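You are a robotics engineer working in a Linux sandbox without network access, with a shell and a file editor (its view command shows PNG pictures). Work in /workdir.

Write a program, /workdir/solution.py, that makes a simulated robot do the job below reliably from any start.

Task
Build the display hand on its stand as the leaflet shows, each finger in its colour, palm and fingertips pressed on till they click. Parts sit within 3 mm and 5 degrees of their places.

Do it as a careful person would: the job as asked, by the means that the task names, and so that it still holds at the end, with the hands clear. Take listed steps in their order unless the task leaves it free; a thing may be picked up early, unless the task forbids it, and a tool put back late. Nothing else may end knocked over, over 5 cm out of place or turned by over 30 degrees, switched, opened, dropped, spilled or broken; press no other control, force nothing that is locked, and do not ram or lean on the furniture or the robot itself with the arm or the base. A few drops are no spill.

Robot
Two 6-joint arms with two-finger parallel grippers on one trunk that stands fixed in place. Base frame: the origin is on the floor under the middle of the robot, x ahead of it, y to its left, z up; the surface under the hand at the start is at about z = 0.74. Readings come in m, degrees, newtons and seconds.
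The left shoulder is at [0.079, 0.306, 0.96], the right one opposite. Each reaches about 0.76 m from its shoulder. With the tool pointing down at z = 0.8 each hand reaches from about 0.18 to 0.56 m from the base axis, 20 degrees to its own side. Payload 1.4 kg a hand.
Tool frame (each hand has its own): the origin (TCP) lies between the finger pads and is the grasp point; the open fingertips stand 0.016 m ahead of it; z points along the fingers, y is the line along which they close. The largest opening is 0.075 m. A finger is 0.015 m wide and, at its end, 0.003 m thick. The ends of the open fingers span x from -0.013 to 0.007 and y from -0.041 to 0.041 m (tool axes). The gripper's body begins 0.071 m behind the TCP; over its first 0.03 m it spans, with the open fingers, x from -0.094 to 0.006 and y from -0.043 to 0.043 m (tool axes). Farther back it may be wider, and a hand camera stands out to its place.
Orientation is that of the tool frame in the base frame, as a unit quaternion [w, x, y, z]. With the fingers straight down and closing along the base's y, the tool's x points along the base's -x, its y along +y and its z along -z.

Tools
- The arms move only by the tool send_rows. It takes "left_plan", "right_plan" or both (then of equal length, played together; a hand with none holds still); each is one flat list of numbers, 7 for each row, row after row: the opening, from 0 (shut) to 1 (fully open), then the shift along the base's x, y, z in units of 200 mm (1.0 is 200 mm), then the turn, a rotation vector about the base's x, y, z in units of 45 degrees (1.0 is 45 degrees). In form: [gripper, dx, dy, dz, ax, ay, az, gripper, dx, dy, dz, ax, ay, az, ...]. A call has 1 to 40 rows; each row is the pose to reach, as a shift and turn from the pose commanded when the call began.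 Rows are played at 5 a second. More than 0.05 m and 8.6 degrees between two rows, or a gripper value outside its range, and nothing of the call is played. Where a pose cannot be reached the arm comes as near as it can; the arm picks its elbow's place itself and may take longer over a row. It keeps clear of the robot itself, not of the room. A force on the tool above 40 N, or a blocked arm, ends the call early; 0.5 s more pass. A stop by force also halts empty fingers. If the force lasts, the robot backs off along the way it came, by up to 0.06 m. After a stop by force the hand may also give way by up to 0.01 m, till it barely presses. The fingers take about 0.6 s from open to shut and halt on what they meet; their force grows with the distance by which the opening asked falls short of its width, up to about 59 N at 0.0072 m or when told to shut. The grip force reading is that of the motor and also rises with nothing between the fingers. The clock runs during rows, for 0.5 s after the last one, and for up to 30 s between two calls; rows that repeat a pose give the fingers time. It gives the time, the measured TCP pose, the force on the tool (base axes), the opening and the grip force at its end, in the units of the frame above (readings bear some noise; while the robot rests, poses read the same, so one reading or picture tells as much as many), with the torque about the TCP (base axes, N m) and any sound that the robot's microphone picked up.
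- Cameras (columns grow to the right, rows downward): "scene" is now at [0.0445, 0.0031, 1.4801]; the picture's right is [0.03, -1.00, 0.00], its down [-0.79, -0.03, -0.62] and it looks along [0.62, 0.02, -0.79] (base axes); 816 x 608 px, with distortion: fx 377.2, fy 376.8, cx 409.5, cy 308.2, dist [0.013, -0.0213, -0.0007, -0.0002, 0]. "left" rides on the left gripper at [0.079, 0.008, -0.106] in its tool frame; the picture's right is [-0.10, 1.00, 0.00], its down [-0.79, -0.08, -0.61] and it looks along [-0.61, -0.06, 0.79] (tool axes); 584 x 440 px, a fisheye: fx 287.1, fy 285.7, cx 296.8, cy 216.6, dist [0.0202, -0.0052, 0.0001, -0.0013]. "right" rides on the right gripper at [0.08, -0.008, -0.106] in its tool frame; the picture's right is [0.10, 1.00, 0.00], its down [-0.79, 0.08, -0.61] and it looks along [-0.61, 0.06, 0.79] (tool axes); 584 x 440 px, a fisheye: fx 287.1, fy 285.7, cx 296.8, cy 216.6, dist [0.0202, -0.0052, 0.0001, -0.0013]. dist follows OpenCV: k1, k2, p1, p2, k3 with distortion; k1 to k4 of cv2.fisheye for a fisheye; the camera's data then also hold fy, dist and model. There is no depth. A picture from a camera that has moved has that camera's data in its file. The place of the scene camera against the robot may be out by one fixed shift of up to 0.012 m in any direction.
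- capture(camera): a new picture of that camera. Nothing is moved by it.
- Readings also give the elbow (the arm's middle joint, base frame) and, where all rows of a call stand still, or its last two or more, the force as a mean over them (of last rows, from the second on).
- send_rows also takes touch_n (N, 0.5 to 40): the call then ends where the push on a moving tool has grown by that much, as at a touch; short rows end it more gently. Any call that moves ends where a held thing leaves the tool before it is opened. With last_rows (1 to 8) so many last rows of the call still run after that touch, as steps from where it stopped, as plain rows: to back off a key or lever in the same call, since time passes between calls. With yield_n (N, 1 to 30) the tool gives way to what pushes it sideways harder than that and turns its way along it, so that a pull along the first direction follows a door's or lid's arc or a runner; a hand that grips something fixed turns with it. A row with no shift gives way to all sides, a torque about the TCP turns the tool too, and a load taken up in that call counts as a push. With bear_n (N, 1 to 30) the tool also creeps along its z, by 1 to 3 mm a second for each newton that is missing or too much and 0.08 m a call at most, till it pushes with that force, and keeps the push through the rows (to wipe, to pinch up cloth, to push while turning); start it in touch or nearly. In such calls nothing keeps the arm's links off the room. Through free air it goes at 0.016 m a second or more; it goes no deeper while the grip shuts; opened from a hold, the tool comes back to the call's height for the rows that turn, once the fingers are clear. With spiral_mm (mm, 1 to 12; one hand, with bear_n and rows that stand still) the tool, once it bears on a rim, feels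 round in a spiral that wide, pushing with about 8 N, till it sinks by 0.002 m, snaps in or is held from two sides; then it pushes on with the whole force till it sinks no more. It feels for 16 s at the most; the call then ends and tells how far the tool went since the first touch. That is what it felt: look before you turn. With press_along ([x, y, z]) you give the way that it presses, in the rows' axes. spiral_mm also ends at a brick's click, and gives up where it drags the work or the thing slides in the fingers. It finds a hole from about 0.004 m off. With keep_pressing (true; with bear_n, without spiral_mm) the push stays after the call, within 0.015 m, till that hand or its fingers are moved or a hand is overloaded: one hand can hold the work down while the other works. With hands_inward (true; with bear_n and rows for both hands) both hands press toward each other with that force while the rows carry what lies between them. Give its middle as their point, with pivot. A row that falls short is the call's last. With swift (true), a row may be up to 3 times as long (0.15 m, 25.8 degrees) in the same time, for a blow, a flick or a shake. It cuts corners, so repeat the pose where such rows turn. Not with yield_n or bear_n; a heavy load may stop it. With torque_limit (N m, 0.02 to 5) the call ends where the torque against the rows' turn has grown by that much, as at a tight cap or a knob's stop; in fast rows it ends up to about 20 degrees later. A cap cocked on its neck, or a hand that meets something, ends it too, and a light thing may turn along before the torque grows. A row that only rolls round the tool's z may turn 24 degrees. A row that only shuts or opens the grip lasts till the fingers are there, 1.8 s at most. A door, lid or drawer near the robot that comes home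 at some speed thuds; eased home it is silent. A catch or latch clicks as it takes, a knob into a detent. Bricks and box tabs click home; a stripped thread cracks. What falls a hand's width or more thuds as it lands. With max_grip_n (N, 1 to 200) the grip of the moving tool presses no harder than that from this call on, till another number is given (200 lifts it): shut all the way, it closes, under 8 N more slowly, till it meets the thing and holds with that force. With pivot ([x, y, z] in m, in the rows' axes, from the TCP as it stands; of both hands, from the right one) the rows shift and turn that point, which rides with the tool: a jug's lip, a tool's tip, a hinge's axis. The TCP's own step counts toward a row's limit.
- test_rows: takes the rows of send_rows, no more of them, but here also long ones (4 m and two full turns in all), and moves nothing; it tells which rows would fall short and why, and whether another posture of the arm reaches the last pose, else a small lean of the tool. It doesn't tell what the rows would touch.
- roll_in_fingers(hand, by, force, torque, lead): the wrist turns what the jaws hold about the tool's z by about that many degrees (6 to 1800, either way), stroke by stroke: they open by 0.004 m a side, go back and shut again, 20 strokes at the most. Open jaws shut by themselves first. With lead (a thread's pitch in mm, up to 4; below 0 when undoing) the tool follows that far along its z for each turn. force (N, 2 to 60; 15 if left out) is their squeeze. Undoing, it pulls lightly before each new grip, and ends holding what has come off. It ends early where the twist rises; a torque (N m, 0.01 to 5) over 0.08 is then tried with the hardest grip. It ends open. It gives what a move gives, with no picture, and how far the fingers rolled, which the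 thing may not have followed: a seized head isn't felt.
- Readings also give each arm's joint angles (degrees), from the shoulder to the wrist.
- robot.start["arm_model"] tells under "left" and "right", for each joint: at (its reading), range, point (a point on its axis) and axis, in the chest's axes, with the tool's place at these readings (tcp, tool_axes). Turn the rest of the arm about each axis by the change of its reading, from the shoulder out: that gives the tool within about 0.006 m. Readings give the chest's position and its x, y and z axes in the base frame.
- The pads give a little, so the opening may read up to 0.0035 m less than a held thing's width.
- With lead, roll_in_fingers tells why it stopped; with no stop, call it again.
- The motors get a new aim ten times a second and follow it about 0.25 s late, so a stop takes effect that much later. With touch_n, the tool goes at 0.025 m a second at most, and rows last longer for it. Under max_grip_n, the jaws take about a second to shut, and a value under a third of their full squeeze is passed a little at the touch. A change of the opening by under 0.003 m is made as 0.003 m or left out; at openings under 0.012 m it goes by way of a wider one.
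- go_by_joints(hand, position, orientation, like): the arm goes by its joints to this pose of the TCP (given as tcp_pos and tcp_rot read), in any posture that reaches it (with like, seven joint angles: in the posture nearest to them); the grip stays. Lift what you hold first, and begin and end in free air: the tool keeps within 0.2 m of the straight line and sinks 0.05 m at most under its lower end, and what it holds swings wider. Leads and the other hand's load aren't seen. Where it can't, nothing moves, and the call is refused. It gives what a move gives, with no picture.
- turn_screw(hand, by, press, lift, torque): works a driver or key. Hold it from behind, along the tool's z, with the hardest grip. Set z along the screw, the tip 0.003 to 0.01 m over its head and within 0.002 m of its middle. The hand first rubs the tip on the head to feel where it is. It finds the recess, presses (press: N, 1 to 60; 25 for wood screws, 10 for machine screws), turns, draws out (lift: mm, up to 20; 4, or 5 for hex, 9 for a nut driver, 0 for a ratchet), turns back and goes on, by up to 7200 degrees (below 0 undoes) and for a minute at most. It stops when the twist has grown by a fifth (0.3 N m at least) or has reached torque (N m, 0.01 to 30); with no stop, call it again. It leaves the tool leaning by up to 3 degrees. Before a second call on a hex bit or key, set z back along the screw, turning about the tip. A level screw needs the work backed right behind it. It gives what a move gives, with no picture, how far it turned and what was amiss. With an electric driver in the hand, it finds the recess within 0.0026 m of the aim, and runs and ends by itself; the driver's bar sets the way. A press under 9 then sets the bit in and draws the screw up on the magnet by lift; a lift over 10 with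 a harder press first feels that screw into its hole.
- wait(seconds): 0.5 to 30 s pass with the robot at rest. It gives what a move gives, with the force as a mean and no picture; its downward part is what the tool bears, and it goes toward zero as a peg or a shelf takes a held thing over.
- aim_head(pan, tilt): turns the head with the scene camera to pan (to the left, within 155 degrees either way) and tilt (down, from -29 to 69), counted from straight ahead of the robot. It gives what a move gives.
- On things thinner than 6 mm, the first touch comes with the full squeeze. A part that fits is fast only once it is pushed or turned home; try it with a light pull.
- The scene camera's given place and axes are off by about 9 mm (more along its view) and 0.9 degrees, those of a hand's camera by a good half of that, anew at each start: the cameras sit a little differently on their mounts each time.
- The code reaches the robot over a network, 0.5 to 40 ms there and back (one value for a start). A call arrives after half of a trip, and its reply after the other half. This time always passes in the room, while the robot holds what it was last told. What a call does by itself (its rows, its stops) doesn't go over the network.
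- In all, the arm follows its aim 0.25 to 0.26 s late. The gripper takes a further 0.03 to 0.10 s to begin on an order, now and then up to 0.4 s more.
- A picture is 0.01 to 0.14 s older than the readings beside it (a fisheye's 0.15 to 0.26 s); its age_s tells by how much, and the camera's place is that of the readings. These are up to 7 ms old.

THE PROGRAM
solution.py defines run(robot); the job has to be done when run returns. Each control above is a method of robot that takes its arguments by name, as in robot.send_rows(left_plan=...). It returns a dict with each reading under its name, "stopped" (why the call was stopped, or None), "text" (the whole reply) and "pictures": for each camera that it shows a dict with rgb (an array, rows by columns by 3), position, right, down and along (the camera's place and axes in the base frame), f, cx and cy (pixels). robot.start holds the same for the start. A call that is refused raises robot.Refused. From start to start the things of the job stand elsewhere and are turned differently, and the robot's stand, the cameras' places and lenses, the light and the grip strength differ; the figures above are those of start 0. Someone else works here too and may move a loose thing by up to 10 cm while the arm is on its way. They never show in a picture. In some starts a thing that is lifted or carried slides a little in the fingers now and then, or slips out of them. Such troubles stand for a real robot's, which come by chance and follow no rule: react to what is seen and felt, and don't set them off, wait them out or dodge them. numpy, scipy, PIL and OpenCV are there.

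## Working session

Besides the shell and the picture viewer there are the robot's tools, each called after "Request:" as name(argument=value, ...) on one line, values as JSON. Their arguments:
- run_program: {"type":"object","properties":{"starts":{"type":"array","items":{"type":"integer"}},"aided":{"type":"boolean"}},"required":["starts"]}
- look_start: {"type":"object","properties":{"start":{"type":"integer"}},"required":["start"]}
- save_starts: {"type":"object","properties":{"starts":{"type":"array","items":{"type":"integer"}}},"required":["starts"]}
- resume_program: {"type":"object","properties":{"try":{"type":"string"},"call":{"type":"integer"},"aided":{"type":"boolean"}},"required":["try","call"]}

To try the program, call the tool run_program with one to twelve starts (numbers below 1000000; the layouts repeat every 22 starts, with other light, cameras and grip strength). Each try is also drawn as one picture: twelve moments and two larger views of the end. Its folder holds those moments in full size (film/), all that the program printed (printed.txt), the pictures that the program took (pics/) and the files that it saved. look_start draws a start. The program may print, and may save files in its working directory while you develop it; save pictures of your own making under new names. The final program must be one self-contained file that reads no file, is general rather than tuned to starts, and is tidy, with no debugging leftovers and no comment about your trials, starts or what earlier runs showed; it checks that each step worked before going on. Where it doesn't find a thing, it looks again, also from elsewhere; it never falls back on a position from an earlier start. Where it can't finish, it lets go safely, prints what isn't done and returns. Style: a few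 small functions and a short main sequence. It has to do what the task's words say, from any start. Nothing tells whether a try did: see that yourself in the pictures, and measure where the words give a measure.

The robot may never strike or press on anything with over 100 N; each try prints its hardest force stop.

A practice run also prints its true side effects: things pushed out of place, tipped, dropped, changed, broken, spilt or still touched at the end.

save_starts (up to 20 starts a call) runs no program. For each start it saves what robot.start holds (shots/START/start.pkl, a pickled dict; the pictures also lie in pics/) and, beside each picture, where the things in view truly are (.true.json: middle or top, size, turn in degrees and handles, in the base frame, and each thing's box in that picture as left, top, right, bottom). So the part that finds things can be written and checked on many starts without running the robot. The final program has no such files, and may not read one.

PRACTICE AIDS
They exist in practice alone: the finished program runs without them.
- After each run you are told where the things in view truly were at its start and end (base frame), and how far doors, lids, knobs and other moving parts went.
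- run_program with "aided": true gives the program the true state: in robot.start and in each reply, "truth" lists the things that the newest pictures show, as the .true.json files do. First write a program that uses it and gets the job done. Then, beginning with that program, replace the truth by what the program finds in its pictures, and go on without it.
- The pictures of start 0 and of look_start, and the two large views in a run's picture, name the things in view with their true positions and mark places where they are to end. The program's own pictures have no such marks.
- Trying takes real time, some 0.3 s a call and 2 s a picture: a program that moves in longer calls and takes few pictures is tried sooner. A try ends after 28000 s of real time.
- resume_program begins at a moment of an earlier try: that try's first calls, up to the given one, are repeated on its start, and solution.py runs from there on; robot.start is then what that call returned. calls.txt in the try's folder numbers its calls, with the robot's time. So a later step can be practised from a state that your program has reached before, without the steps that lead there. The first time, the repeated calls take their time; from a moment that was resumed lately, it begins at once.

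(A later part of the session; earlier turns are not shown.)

```bash
cd /workdir && cat src/a_base.py src/c_move.py
```

```text
"""Builds the display hand on its stand: cuff, wrist ring, palm, long and short segments, fingertips.

One Kalman filter holds the poses of all parts together with the errors of both arms and their
cameras, and is fed with the parts' outlines in every picture. Grips are chosen by inverse
kinematics and a clearance model; a part that can't go straight to its place is set down in between.
"""
import itertools
from contextlib import suppress
from functools import partial
from typing import NamedTuple

import cv2
import numpy as np
from scipy.spatial import ConvexHull, cKDTree
from scipy.spatial.transform import Rotation

MM, DEG = 0.001, np.pi / 180
TABLE = 0.74
UP = np.array([0, 0, 1.0])
SIDE = {"left": 1, "right": -1}


# ---------------------------------------------------------------- geometry

def unit(v):
    return v / np.linalg.norm(v, axis=-1, keepdims=True)


def turn(x=0.0, y=0.0, z=0.0):
    """The rotation matrix of a rotation vector."""
    return cv2.Rodrigues(np.array([x, y, z], float))[0]


def frame(p=(0, 0, 0), R=np.eye(3)):
    T = np.eye(4)
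    T[:3, :3], T[:3, 3] = R, p
    return T


def inverse(T):
    return frame(-T[:3, :3].T @ T[:3, 3], T[:3, :3].T)


def apply(T, points):
    return np.asarray(points) @ T[:3, :3].T + T[:3, 3]


def rotvec(R):
    return Rotation.from_matrix(R[:3, :3]).as_rotvec()


def adjoint(T):
    A = np.zeros((6, 6))
    A[:3, :3] = A[3:, 3:] = T[:3, :3]
    A[:3, 3:] = np.cross(T[:3, 3], T[:3, :3].T).T
    return A


def heading(v):
    return np.arctan2(v[1], v[0])


def wrap(angle, period=2 * np.pi):
    return (angle + period / 2) % period - period / 2


# ---------------------------------------------------------------- arm kinematics

UPPER_ARM, FOREARM, WRIST = 0.264, np.array([-0.06, 0, 0.245]), 0.0739
WRIST_TO_TCP = np.array([0.044, 0, 0.1663])
LOWEST, HIGHEST = np.radians([-140, -88, 14, -88, -88, -118]), np.radians([140, 118, 175, 88, 88, 118])


def shoulder(hand):
    return np.array([0.06, 0.3 * SIDE[hand], 0.96])


def tool_axes(yaw, lean):
    """Fingers down and closing level, leaning toward the direction yaw."""
    return turn(z=yaw) @ turn(y=np.pi - lean)


def forward(hand, q):
    """The tool's frame, and a point and an axis for each joint."""
    R = turn(z=q[0])
    points, across = [shoulder(hand), shoulder(hand) + 0.02 * R[:, 0]], R[:, 1]
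    for angle, link in zip(q[1:4], (UPPER_ARM * UP, FOREARM, WRIST * UP)):
        R = R @ turn(y=angle)
        points.append(points[-1] + R @ link)
    swing, R = R[:, 0], R @ turn(x=q[4]) @ turn(z=q[5])
    return (frame(points[-1] + R @ WRIST_TO_TCP, R), np.array(points + points[-1:]),
            np.array([UP, across, across, across, swing, R[:, 2]]))


def joints_for(hand, T):
    """The joint angles that give a tool frame; None beyond the arm's length."""
    w = apply(T, -WRIST_TO_TCP) - shoulder(hand)
    M = turn(z=-heading(w)) @ T[:3, :3]
    pitch = np.arctan2(M[0, 2], M[2, 2]) % (2 * np.pi)
    r, z = np.hypot(w[0], w[1]) - 0.02 - WRIST * np.sin(pitch), w[2] - WRIST * np.cos(pitch)
    fore = np.linalg.norm(FOREARM)
    cosine = (r * r + z * z - UPPER_ARM ** 2 - fore ** 2) / (2 * UPPER_ARM * fore)
    if abs(cosine) > 1:
        return None
    bend = np.arccos(cosine)
    lift = np.arctan2(r, z) - np.arctan2(fore * np.sin(bend), UPPER_ARM + fore * cosine)
    elbow = bend + np.arctan2(-FOREARM[0], FOREARM[2])
    return np.array([heading(w), lift, elbow, pitch - lift - elbow, -np.arcsin(M[1, 2]), np.arctan2(M[1, 0], M[1, 1])])


def gravity_torque(hand, q):
    T, points, axes = forward(hand, q)
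    masses = np.array([0, 1.47, 0.98, 0.47, 0.40, 0.85])
    centres = np.vstack([(points[:-1] + points[1:]) / 2, apply(T, [-0.03, 0, -0.097])])
    moments = np.cumsum((masses[:, None] * centres)[::-1], 0)[::-1] - np.cumsum(masses[::-1])[::-1, None] * points
    return (np.cross(moments, -9.81 * UP) * axes).sum(1)


# ---------------------------------------------------------------- shapes

class Solid:
    """A convex piece, given by its corners in mm. The outline of a shiny one isn't measured."""

    def __init__(self, corners, shiny=False):
        self.corners, self.shiny = np.asarray(corners, float) * MM, shiny
        self.planes = np.unique(ConvexHull(self.corners).equations.round(6), axis=0)
        self.middle = (self.corners.min(0) + self.corners.max(0)) / 2
        self.reach = np.linalg.norm(self.corners - self.middle, axis=1).max()

    def distances(self, points):
        return points @ self.planes[:, :3].T + self.planes[:, 3]

    def skin(self, step=4 * MM):
        """Points spread over the surface."""
        axes = [np.linspace(a, b, int((b - a) / step) + 2) for a, b in zip(self.corners.min(0), self.corners.max(0))]
        grid = np.stack(np.meshgrid(*axes), -1).reshape(-1, 3)
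        d = self.distances(grid)
        return (grid - self.planes[d.argmax(1), :3] * d.max(1)[:, None])[abs(d.max(1)) < step / 2]

    def entered_at(self, origin, rays):
        """How far along each ray the solid begins; infinite for a miss."""
        rate = rays @ self.planes[:, :3].T + 1e-12
        t = -self.distances(origin) / rate
        near, far = np.where(rate < 0, t, 0).max(1), np.where(rate > 0, t, np.inf).min(1)
        return np.where(near < far, near, np.inf)


def lathe(profile, x=0, sides=32, shiny=False):
    angles = np.arange(sides) * 2 * np.pi / sides
    return Solid([(x + r * np.cos(a), r * np.sin(a), z) for r, z in profile for a in angles], shiny)


def bead(diameter, height, chamfer):
    r = diameter / 2
    return lathe([(r - chamfer, 0), (r, chamfer), (r, height - chamfer), (r - chamfer, height)])


def slab(outline, thickness, shiny=False):
    return Solid([(x, y, z) for x, z in outline for y in (-thickness / 2, thickness / 2)], shiny)


def box(xs, ys, zs, shiny=False):
    return Solid(list(itertools.product(xs, ys, zs)), shiny)


# finger colour: (pin's x on the palm, height of its foot, lengths of its segments), in mm
DIGITS = {"orange": (-62, 35, (34,)), "red": (-36, 69, (31, 18)), "yellow": (-12, 69, (36, 22)),
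          "green": (12, 69, (32, 19)), "purple": (36, 69, (25, 15))}
PIN_RADIUS, PIN_STUB = 3, 11
PLATE, CUFF_HEIGHT, RING_HEIGHT, TENON_TOP = 14, 24, 14, 74
PLATE_CORNERS = [(sx * (75 - i), sy * (50 - j), z) for sx in (1, -1) for sy in (1, -1)
                 for z, i, j in ((0, 2, 2), (2, 2, 0), (2, 0, 2), (12, 2, 0), (12, 0, 2), (PLATE, 2, 2))]
STAND_SHAPE = [Solid(PLATE_CORNERS), lathe([(9, PLATE), (9, 52)], sides=12, shiny=True),
               box((-7.5, 7.5), (-4, 4), (52, TENON_TOP), shiny=True)]
CUFF_SHAPE = [lathe([(26.8, 0), (27.05, 2.4), (27.05, 10.5), (25, 17.8), (22.9, 23.3), (21, CUFF_HEIGHT)])]
RING_SHAPE = [bead(38.05, RING_HEIGHT, 2.9)]
TIP_SHAPE = [lathe([(8.45, 0), (8.87, 0.45), (8.87, 12.3), (8, 16), (6.05, 19), (3.05, 21)])]
PALM_WEIGHT = 1.1
PALM_SHAPE = [slab([(-27.3, 0), (27.3, 0), (46.7, 26.7), (46.7, 69), (-46.7, 69), (-46.7, 26.7)], 24.3),
              slab([(-27.3, 0), (0, 0), (0, 34.9), (-71.7, 34.9), (-71.7, 25.7)], 24.3)]
PALM_SHAPE += [lathe([(PIN_RADIUS, foot), (PIN_RADIUS, foot + sum(lengths) + PIN_STUB)], x, 8, shiny=True)
               for x, foot, lengths in DIGITS.values()]

# One finger's outline as its camera sees it: (x, distance from the pad's face, z) in the tool's axes, in mm.
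FINGER = np.array([(6.5, 23.2, -52.1), (6.1, 21.3, -45.9), (6.1, 13.9, -28), (6.1, 7.6, -13), (5.5, 5.6, 0), (5.9, 2.6, 15.3),
                   (4.6, 0, 16), (-6, 0, 16), (-19.3, 0, 1), (-28.8, 0, -14), (-38.9, 0, -29)])
FINGER_PIECES = [[(x, y, z) for z, back, thick in levels for x in (6, back) for y in (0, thick)]
                 for levels in ([(16, -6, 2.8), (1, -19.3, 5.5), (-13, -28.3, 7.6)], [(-13, -28.3, 7.6), (-45, -55, 21.3)],
                                [(-45, -55, 21.3), (-71, -94, 24)])]
FINGER_SOLIDS = {side: [Solid(np.multiply(piece, (1, side, 1))) for piece in FINGER_PIECES] for side in (1, -1)}
GRIPPER_SOLIDS = [box((-96, 8), (-52, 52), (-112, -55)), box((68, 104), (-24, 24), (-135, -97)),
                  box((0, 80), (-18, 18), (-135, -105)), lathe([(36, -205), (36, -110)], -44, 8)]
LINK_SOLIDS = [lathe([(radius, -50), (radius, length + 50)], sides=8, shiny=True) for radius, length in ((65, 264), (75, 252), (55, 74))]
OPEN = 0.075


# ---------------------------------------------------------------- clearance

def stacked_planes(solids):
    most = max(len(solid.planes) for solid in solids)
    return np.array([np.resize(solid.planes, (most, 4)) for solid in solids], np.float32)


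TOOL_PLANES = stacked_planes(FINGER_SOLIDS[1] + GRIPPER_SOLIDS)
BODY_CORNERS = np.vstack([solid.corners for solid in GRIPPER_SOLIDS])
FINGER_CORNERS = np.vstack([solid.corners for solid in FINGER_SOLIDS[1] + FINGER_SOLIDS[-1]])
HAND_CAMERA = MM * np.array([79, 0, -106])
TOOL_OUTLINE = np.vstack([HAND_CAMERA, MM * np.array([(-44, 0, -166)] + [(x, side * y, z) for side in (1, -1) for x, y, z in
                                                                         ((-90, 40, -85), (0, 40, -85), (0, 20, 5))])])
BEAM_MIDDLE, BEAM_HALF = np.array([0, 0, 0.843]), np.array([0.187, 0.47, 0.04])


def clearance(T, width, cloud, margin=0.0):
    """How near a tool at T comes to a cloud of points, up to 30 mm; all but the fingers count margin nearer."""
    local = (cloud - T[:3, 3]) @ T[:3, :3]
    local[:, 1] = abs(local[:, 1])
    local = local[(local[:, 1] < 0.09) & (abs(local[:, 0]) < 0.13) & (local[:, 2] < 0.046)].astype(np.float32)
    if not len(local):
        return 0.03
    planes, fingers = TOOL_PLANES.copy(), len(FINGER_PIECES)
    planes[:fingers, :, 3] -= planes[:fingers, :, 1] * width / 2
    planes[fingers:, :, 3] -= margin
    return min((planes[..., :3] @ local.T + planes[..., 3:]).max(1).min(), 0.03)


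def height_over_table(T, margin=0.0):
    return min((FINGER_CORNERS @ T[2, :3]).min(), (BODY_CORNERS @ T[2, :3]).min() - margin) + T[2, 3] - TABLE


def link_clearance(points, axes, cloud):
    """How near the forearm, the wrist and the motor that stands out from it come to the table or a cloud of points."""
    middles = np.vstack([np.linspace(points[2], points[3], 5)[2:], points[4], points[4] - 0.068 * axes[4]])
    lowest = middles[:, 2].min()
    high = cloud[cloud[:, 2] > lowest - 0.08]
    return np.linalg.norm(high[:, None] - middles, axis=2).min(initial=min(0.08, lowest - TABLE)) - 0.05


def body_clearance(hand, q):
    """How near an arm comes to the room that the robot keeps round its beam, its post and the upper arm."""
    T, joints, _ = forward(hand, q)
    points = np.vstack([np.linspace(joints[2], joints[3], 3), apply(T, TOOL_OUTLINE)])
    outside = abs(points - BEAM_MIDDLE) - BEAM_HALF
    beam = np.linalg.norm(outside.clip(0), axis=1) + outside.max(1).clip(None, 0)
    upper_arm = np.linalg.norm(points[3:, None] - np.linspace(joints[1], joints[2], 9), axis=2)
    return min(beam[:3].min() - 0.04, beam[3:].min(), np.linalg.norm(points[:, :2], axis=1).min() - 0.1, upper_arm.min() - 0.07)


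def raised(T, height):
    return frame(height * UP) @ T


# ---------------------------------------------------------------- moving

GRIP_POINT = np.array([0, 0, 12 * MM])
LAG = np.radians([0.17, 0.39, 0.35, 0.26, 0.27, 0.27])
COMPLIANCE = ArmModel.FLEX + 1 / np.array([80, 80, 80, 11, 11, 11])
LIFTS = np.radians([(0, -a, b, -c, 0, 0) for a, b, c in
                    ((0, 0, 0), (10, 0, 0), (20, 0, 0), (20, 20, 0), (20, 0, 20), (35, 10, 0), (35, 35, 0), (50, 30, 10))])


def pushing(hand, q, force, point=GRIP_POINT):
    """The joint aims with which an arm held at q exerts a force at a point of its tool."""
    T, points, axes = forward(hand, q)
    return q + COMPLIANCE * (np.cross(axes, apply(T, point) - points) @ force)


class Stuck(Exception):
    """The job can't go on."""


class Slipped(Exception):
    """A held thing has left the fingers."""


class Arm:
    """Moves one arm through joint angles, allowing for its joints' friction and give."""

    def __init__(self, robot, world, hand):
        self.robot, self.world, self.hand, self.model = robot, world, hand, world.arms[hand]
        self.aim, self.opening, self.load, self.span, self.clicked = self.model.q, OPEN, None, 0, False
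        self.parking, self.aim_doubt = np.radians([75 * SIDE[hand], -5, 100, 65, 0, 0]), 0.3

    def read(self, name):
        return self.world.reading[f"{self.hand}_{name}"]

    def pose(self):
        return self.model.pose()

    def reach(self, T, spare=3 * DEG):
        """The posture for a true tool pose, flex aside; None if it lies too near the arm's limits."""
        q = self.model.readings_for(T, exact=False)
        return q if q is not None and (q > LOWEST + spare).all() and (q < HIGHEST - spare).all() and q[2] > 25 * DEG else None

    def bearing(self, q):
        """How far the joints' aims have to lie beyond q to bear the load."""
        return pushing(self.hand, q, self.load.weight * UP) - q if self.load else np.zeros(6)

    def send(self, path, rest=1, step=0.03):
        """Plays a path of joint aims as rows; true if nothing stood in the way."""
        aims = [self.aim]
        for q in path:
            aims += list(np.linspace(aims[-1], q, self.steps(aims[-1], q, step) + 1)[1:])
        aims += aims[-1:] * rest * (6 if aims[-1][2] < 55 * DEG else 1)  # a stretched arm is slow to settle
        for first in range(0, len(aims) - 1, 24):
            start, *poses = (forward(self.hand, q)[0] for q in aims[first:first + 25])
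            rows = [(self.opening / OPEN, *(T - start)[:3, 3] / 0.2, *rotvec(T @ inverse(start)) / (45 * DEG)) for T in poses]
            reply = self.robot.send_rows(**{self.hand + "_plan": np.ravel(rows).tolist()})
            self.world.take(reply)
            self.clicked |= "snap" in reply["text"] or "click" in reply["text"]
            halted = reply["stopped"] or "short" in reply["text"] or "out of reach" in reply["text"]
            self.aim = aims[first + len(rows)]
            if halted:  # the robot now aims at where it stood under load, before it sprang back
                gap = max((aim - self.model.q for aim in aims[first + 1:first + 25]), key=np.linalg.norm)
                self.aim, self.aim_doubt = self.model.q + 0.09 * gap * ("blocked" in reply["text"]), 0.8
            if self.load and self.read("width") < self.span / 2:
                self.load = None
                raise Slipped
            if halted or "leant" in reply["text"]:
                return False
        return True

    def follow(self, path, step, free=False):
        """Goes along joint readings and ends at rest on the last; in free air, that shows where the robot truly aims."""
        lead, aims = self.aim - self.model.q, []
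        for before, q in zip([self.model.q] + path, path):
            lead = np.where(abs(q - before) > 0.05 * DEG, self.bearing(q) + LAG * np.sign(q - before), lead)
            aims.append(q + lead)
        if not self.send(aims, 1, step):
            return False
        self.model.came_from(before)
        if free:
            seen = self.model.q + lead
            far = np.linalg.norm((forward(self.hand, seen)[0] - forward(self.hand, self.aim)[0])[:3, 3]) > 10 * MM
            share = max(self.aim_doubt, 0.7 * far, 0.12)
            self.aim, self.aim_doubt = self.aim + share * (seen - self.aim), share / (1 + share)
        return True

    def steps(self, a, b, step):
        poses = [forward(self.hand, q)[0] for q in np.linspace(a, b, 5)]
        shares = [max(np.linalg.norm((B - A)[:3, 3]) / step, np.linalg.norm(rotvec(B @ inverse(A))) / (7 * DEG))
                  for A, B in zip(poses, poses[1:])]
        return max(1, int(np.ceil(4 * max(shares))))

    def line(self, T, step=0.015):
        """Goes straight to a true tool pose, slowing toward the end; true if it gets there."""
        start = self.pose()
        shift, spin = (T - start)[:3, 3], rotvec(T @ inverse(start))
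        shares = np.sin(np.linspace(0, np.pi / 2, int(np.linalg.norm(shift) / step) + 2)[1:])
        path = [self.model.readings_for(frame(start[:3, 3] + s * shift, turn(*s * spin) @ start[:3, :3])) for s in shares]
        path = [np.clip(q, LOWEST, HIGHEST) for q in itertools.takewhile(lambda q: q is not None, path)]
        return bool(path) and self.follow(path, 1.5 * step) and np.linalg.norm((T - self.pose())[:3, 3]) < 15 * MM

    def levers(self, point):
        """How a point of the tool moves and turns with each joint."""
        T, points, axes = forward(self.hand, self.model.q + self.model.slack(self.model.torque, self.model.sides))
        R = self.model.footing()[:3, :3]
        return np.cross(axes, apply(T, point) - points) @ R.T, axes @ R.T

    def shift(self, change):
        """Turns some joints a little while friction holds the others."""
        q, sign = self.model.q + self.bearing(self.model.q), np.sign(change)
        gap = self.aim - q
        return self.send([q + np.where(sign, change + sign * np.maximum(LAG, sign * gap), 0.6 * gap)])

    def nudge(self, point, T, within, dipping=False):
        """Brings a point of the tool to where it lies at pose T, by the fewest and finest joints; gives its distance at each try.

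        With dipping it only has to be where the shoulder alone would lower it to there.
        """
        distances, coarseness = [], np.full(6, 0.13 * DEG)
        while True:
            levers, axes = self.levers(point)
            flatten = np.eye(3) - np.outer(levers[1], UP) / levers[1, 2] * dipping
            miss = np.r_[flatten @ apply(T - self.pose(), point), 0, 0.02 * rotvec(T @ inverse(self.pose()))]
            distances.append(np.linalg.norm(miss[:3]))
            if distances[-1] < within or len(distances) > 5:
                return distances
            effects, offers = np.vstack([flatten @ levers.T, 0.2 * levers[:, 2], 0.02 * axes.T]), []
            for joints in (list(c) for n in (1, 2, 3) for c in itertools.combinations(range(6), n)):
                A, change = np.vstack([effects[:, joints], 0.01 * np.eye(len(joints))]), np.zeros(6)
                change[joints], residual = np.linalg.lstsq(A, np.pad(miss, (0, len(joints))), rcond=None)[:2]
                offers.append((residual.sum() + np.square(A * coarseness[joints]).sum(), change))
            q, change = self.model.q, min(offers, key=lambda offer: offer[0])[1]
            if not self.shift(change):
                return distances + [np.inf]
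            coarseness = np.maximum(coarseness, abs(self.model.q - q - change) * (change != 0))

    def dip(self, point, depth):
        """Lowers a point of the tool by the shoulder alone, which hardly lets it stray."""
        return self.shift(-depth / self.levers(point)[0][1, 2] * (np.arange(6) == 1))

    def wiggle(self, point):
        """Leans lightly on a point of the load and urges it to all sides in turn, so that a chamfer can draw it in."""
        forces = [(1.2 * np.cos(a), 1.2 * np.sin(a), -2.5) for a in np.arange(0, 720, 60) * DEG]
        self.send([pushing(self.hand, self.model.q, force, point) for force in [-2.5 * UP] * 2 + forces + [-2.5 * UP, -2 * UP]])

    def push(self, T, force):
        """Gives one short push straight down from a true tool pose; true if a click was heard."""
        self.clicked, q = False, self.model.readings_for(T)
        if q is not None:
            self.send([pushing(self.hand, q, -f * UP) for f in (0.9 * force, force, 0.97 * force, 1.5)], 0, 0.025)
        return self.clicked

    def regrip(self):
        """Lets go for a moment, which takes the strain off a part that is wedged on its pin."""
        self.send([self.model.q])
        T = self.pose()
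        self.grip(self.span + 5 * MM)
        self.nudge(GRIP_POINT, T, 2.5 * MM)
        self.grip(0)

    def grip(self, opening):
        self.opening = float(np.clip(opening, 0, OPEN))
        self.send([self.aim])

    def pick(self, thing, point, width):
        """Shuts the fingers on a point of a thing, which is the load from then on if the width is right."""
        self.grip(0)
        self.span = self.read("width")
        thing.lost = not 0.6 * width < self.span < width + 4 * MM
        if not thing.lost:
            held = inverse(self.pose()) @ thing.pose()
            spot, axis = apply(held, point), held[:3, 2]
            squaring = turn(*np.cross(axis, axis * (1, 0, 1)) * (abs(axis[1]) < 0.3))
            thing.put(self.model, frame(spot * (1, 0, 1), squaring) @ frame(-spot) @ held, [1, 0.3, 1, 1, 2, 1], spot * (1, 0, 1))
            self.load = thing

    def release(self, play):
        self.load = None
        self.grip(self.span + play)

    def rise(self, height):
        self.line(raised(self.pose(), height))

    def room(self, q, cloud):
        """The clearance of the arm and its load at some joint readings."""
        T, points, axes = forward(self.hand, q + self.model.slack(gravity_torque(self.hand, q), 0))
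        T, points = self.model.footing() @ T, apply(self.model.footing(), points)
        room = min(clearance(T, max(self.opening, self.read("width")), cloud), height_over_table(T),
                   link_clearance(points, axes, cloud), body_clearance(self.hand, q))
        if self.load:
            held = T @ self.load.local()
            near = apply(inverse(held), cloud)
            near = near[np.linalg.norm(near, axis=1) < self.load.height + 0.1]
            room = min([room, apply(held, self.load.skin)[:, 2].min() - TABLE]
                       + [solid.distances(near).max(1).min(initial=1) for solid in self.load.solids[:2]])
        return room

    def route(self, goal):
        """The shortest of some ways to a posture that keep well clear of everything, else the one that lacks least room."""
        def lacks(q):
            wanted = min([0.02] + [room + MM * abs(q - end).max() / DEG for end, room in ends])
            return (max(wanted - self.room(q, cloud), 0) / (4 * MM)) ** 2

        start, cloud = self.model.q, self.world.cloud(self.load)
        ends = [(q, max(self.room(q, cloud) - 1 * MM, 0)) for q in (start, goal)]
        least, best = np.inf, None
        for out, back in sorted(itertools.product(LIFTS, LIFTS), key=lambda pair: abs(np.array(pair)).sum()):
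            path = [start] + [np.clip(q, LOWEST + 2 * DEG, HIGHEST - 2 * DEG) for q in (start + out, goal + back)] + [goal]
            postures = (q for a, b in zip(path, path[1:]) for q in np.linspace(a, b, int(abs(b - a).max() / (2 * DEG)) + 1)[1:])
            for lack in itertools.accumulate(map(lacks, postures), initial=0):
                if lack > least - 1:
                    break
            else:
                least, best = lack, path
        return [q for a, q in zip(best, best[1:]) if abs(q - a).max() > 1e-6] or [goal]

    def travel(self, goal):
        """Goes through free air to a posture as reach gives it."""
        goal = goal + self.model.slack(0, 0) - self.model.slack(gravity_torque(self.hand, goal), 0)
        for _ in range(3):
            if self.follow(self.route(goal), 0.03 if self.load else 0.045, free=True) or abs(self.model.q - goal).max() < 8 * DEG:
                return
        raise Stuck(f"the {self.hand} arm's way is blocked")

    def park(self):
        if abs(self.model.q - self.parking).max() > 3 * DEG:
            self.travel(self.parking)
```

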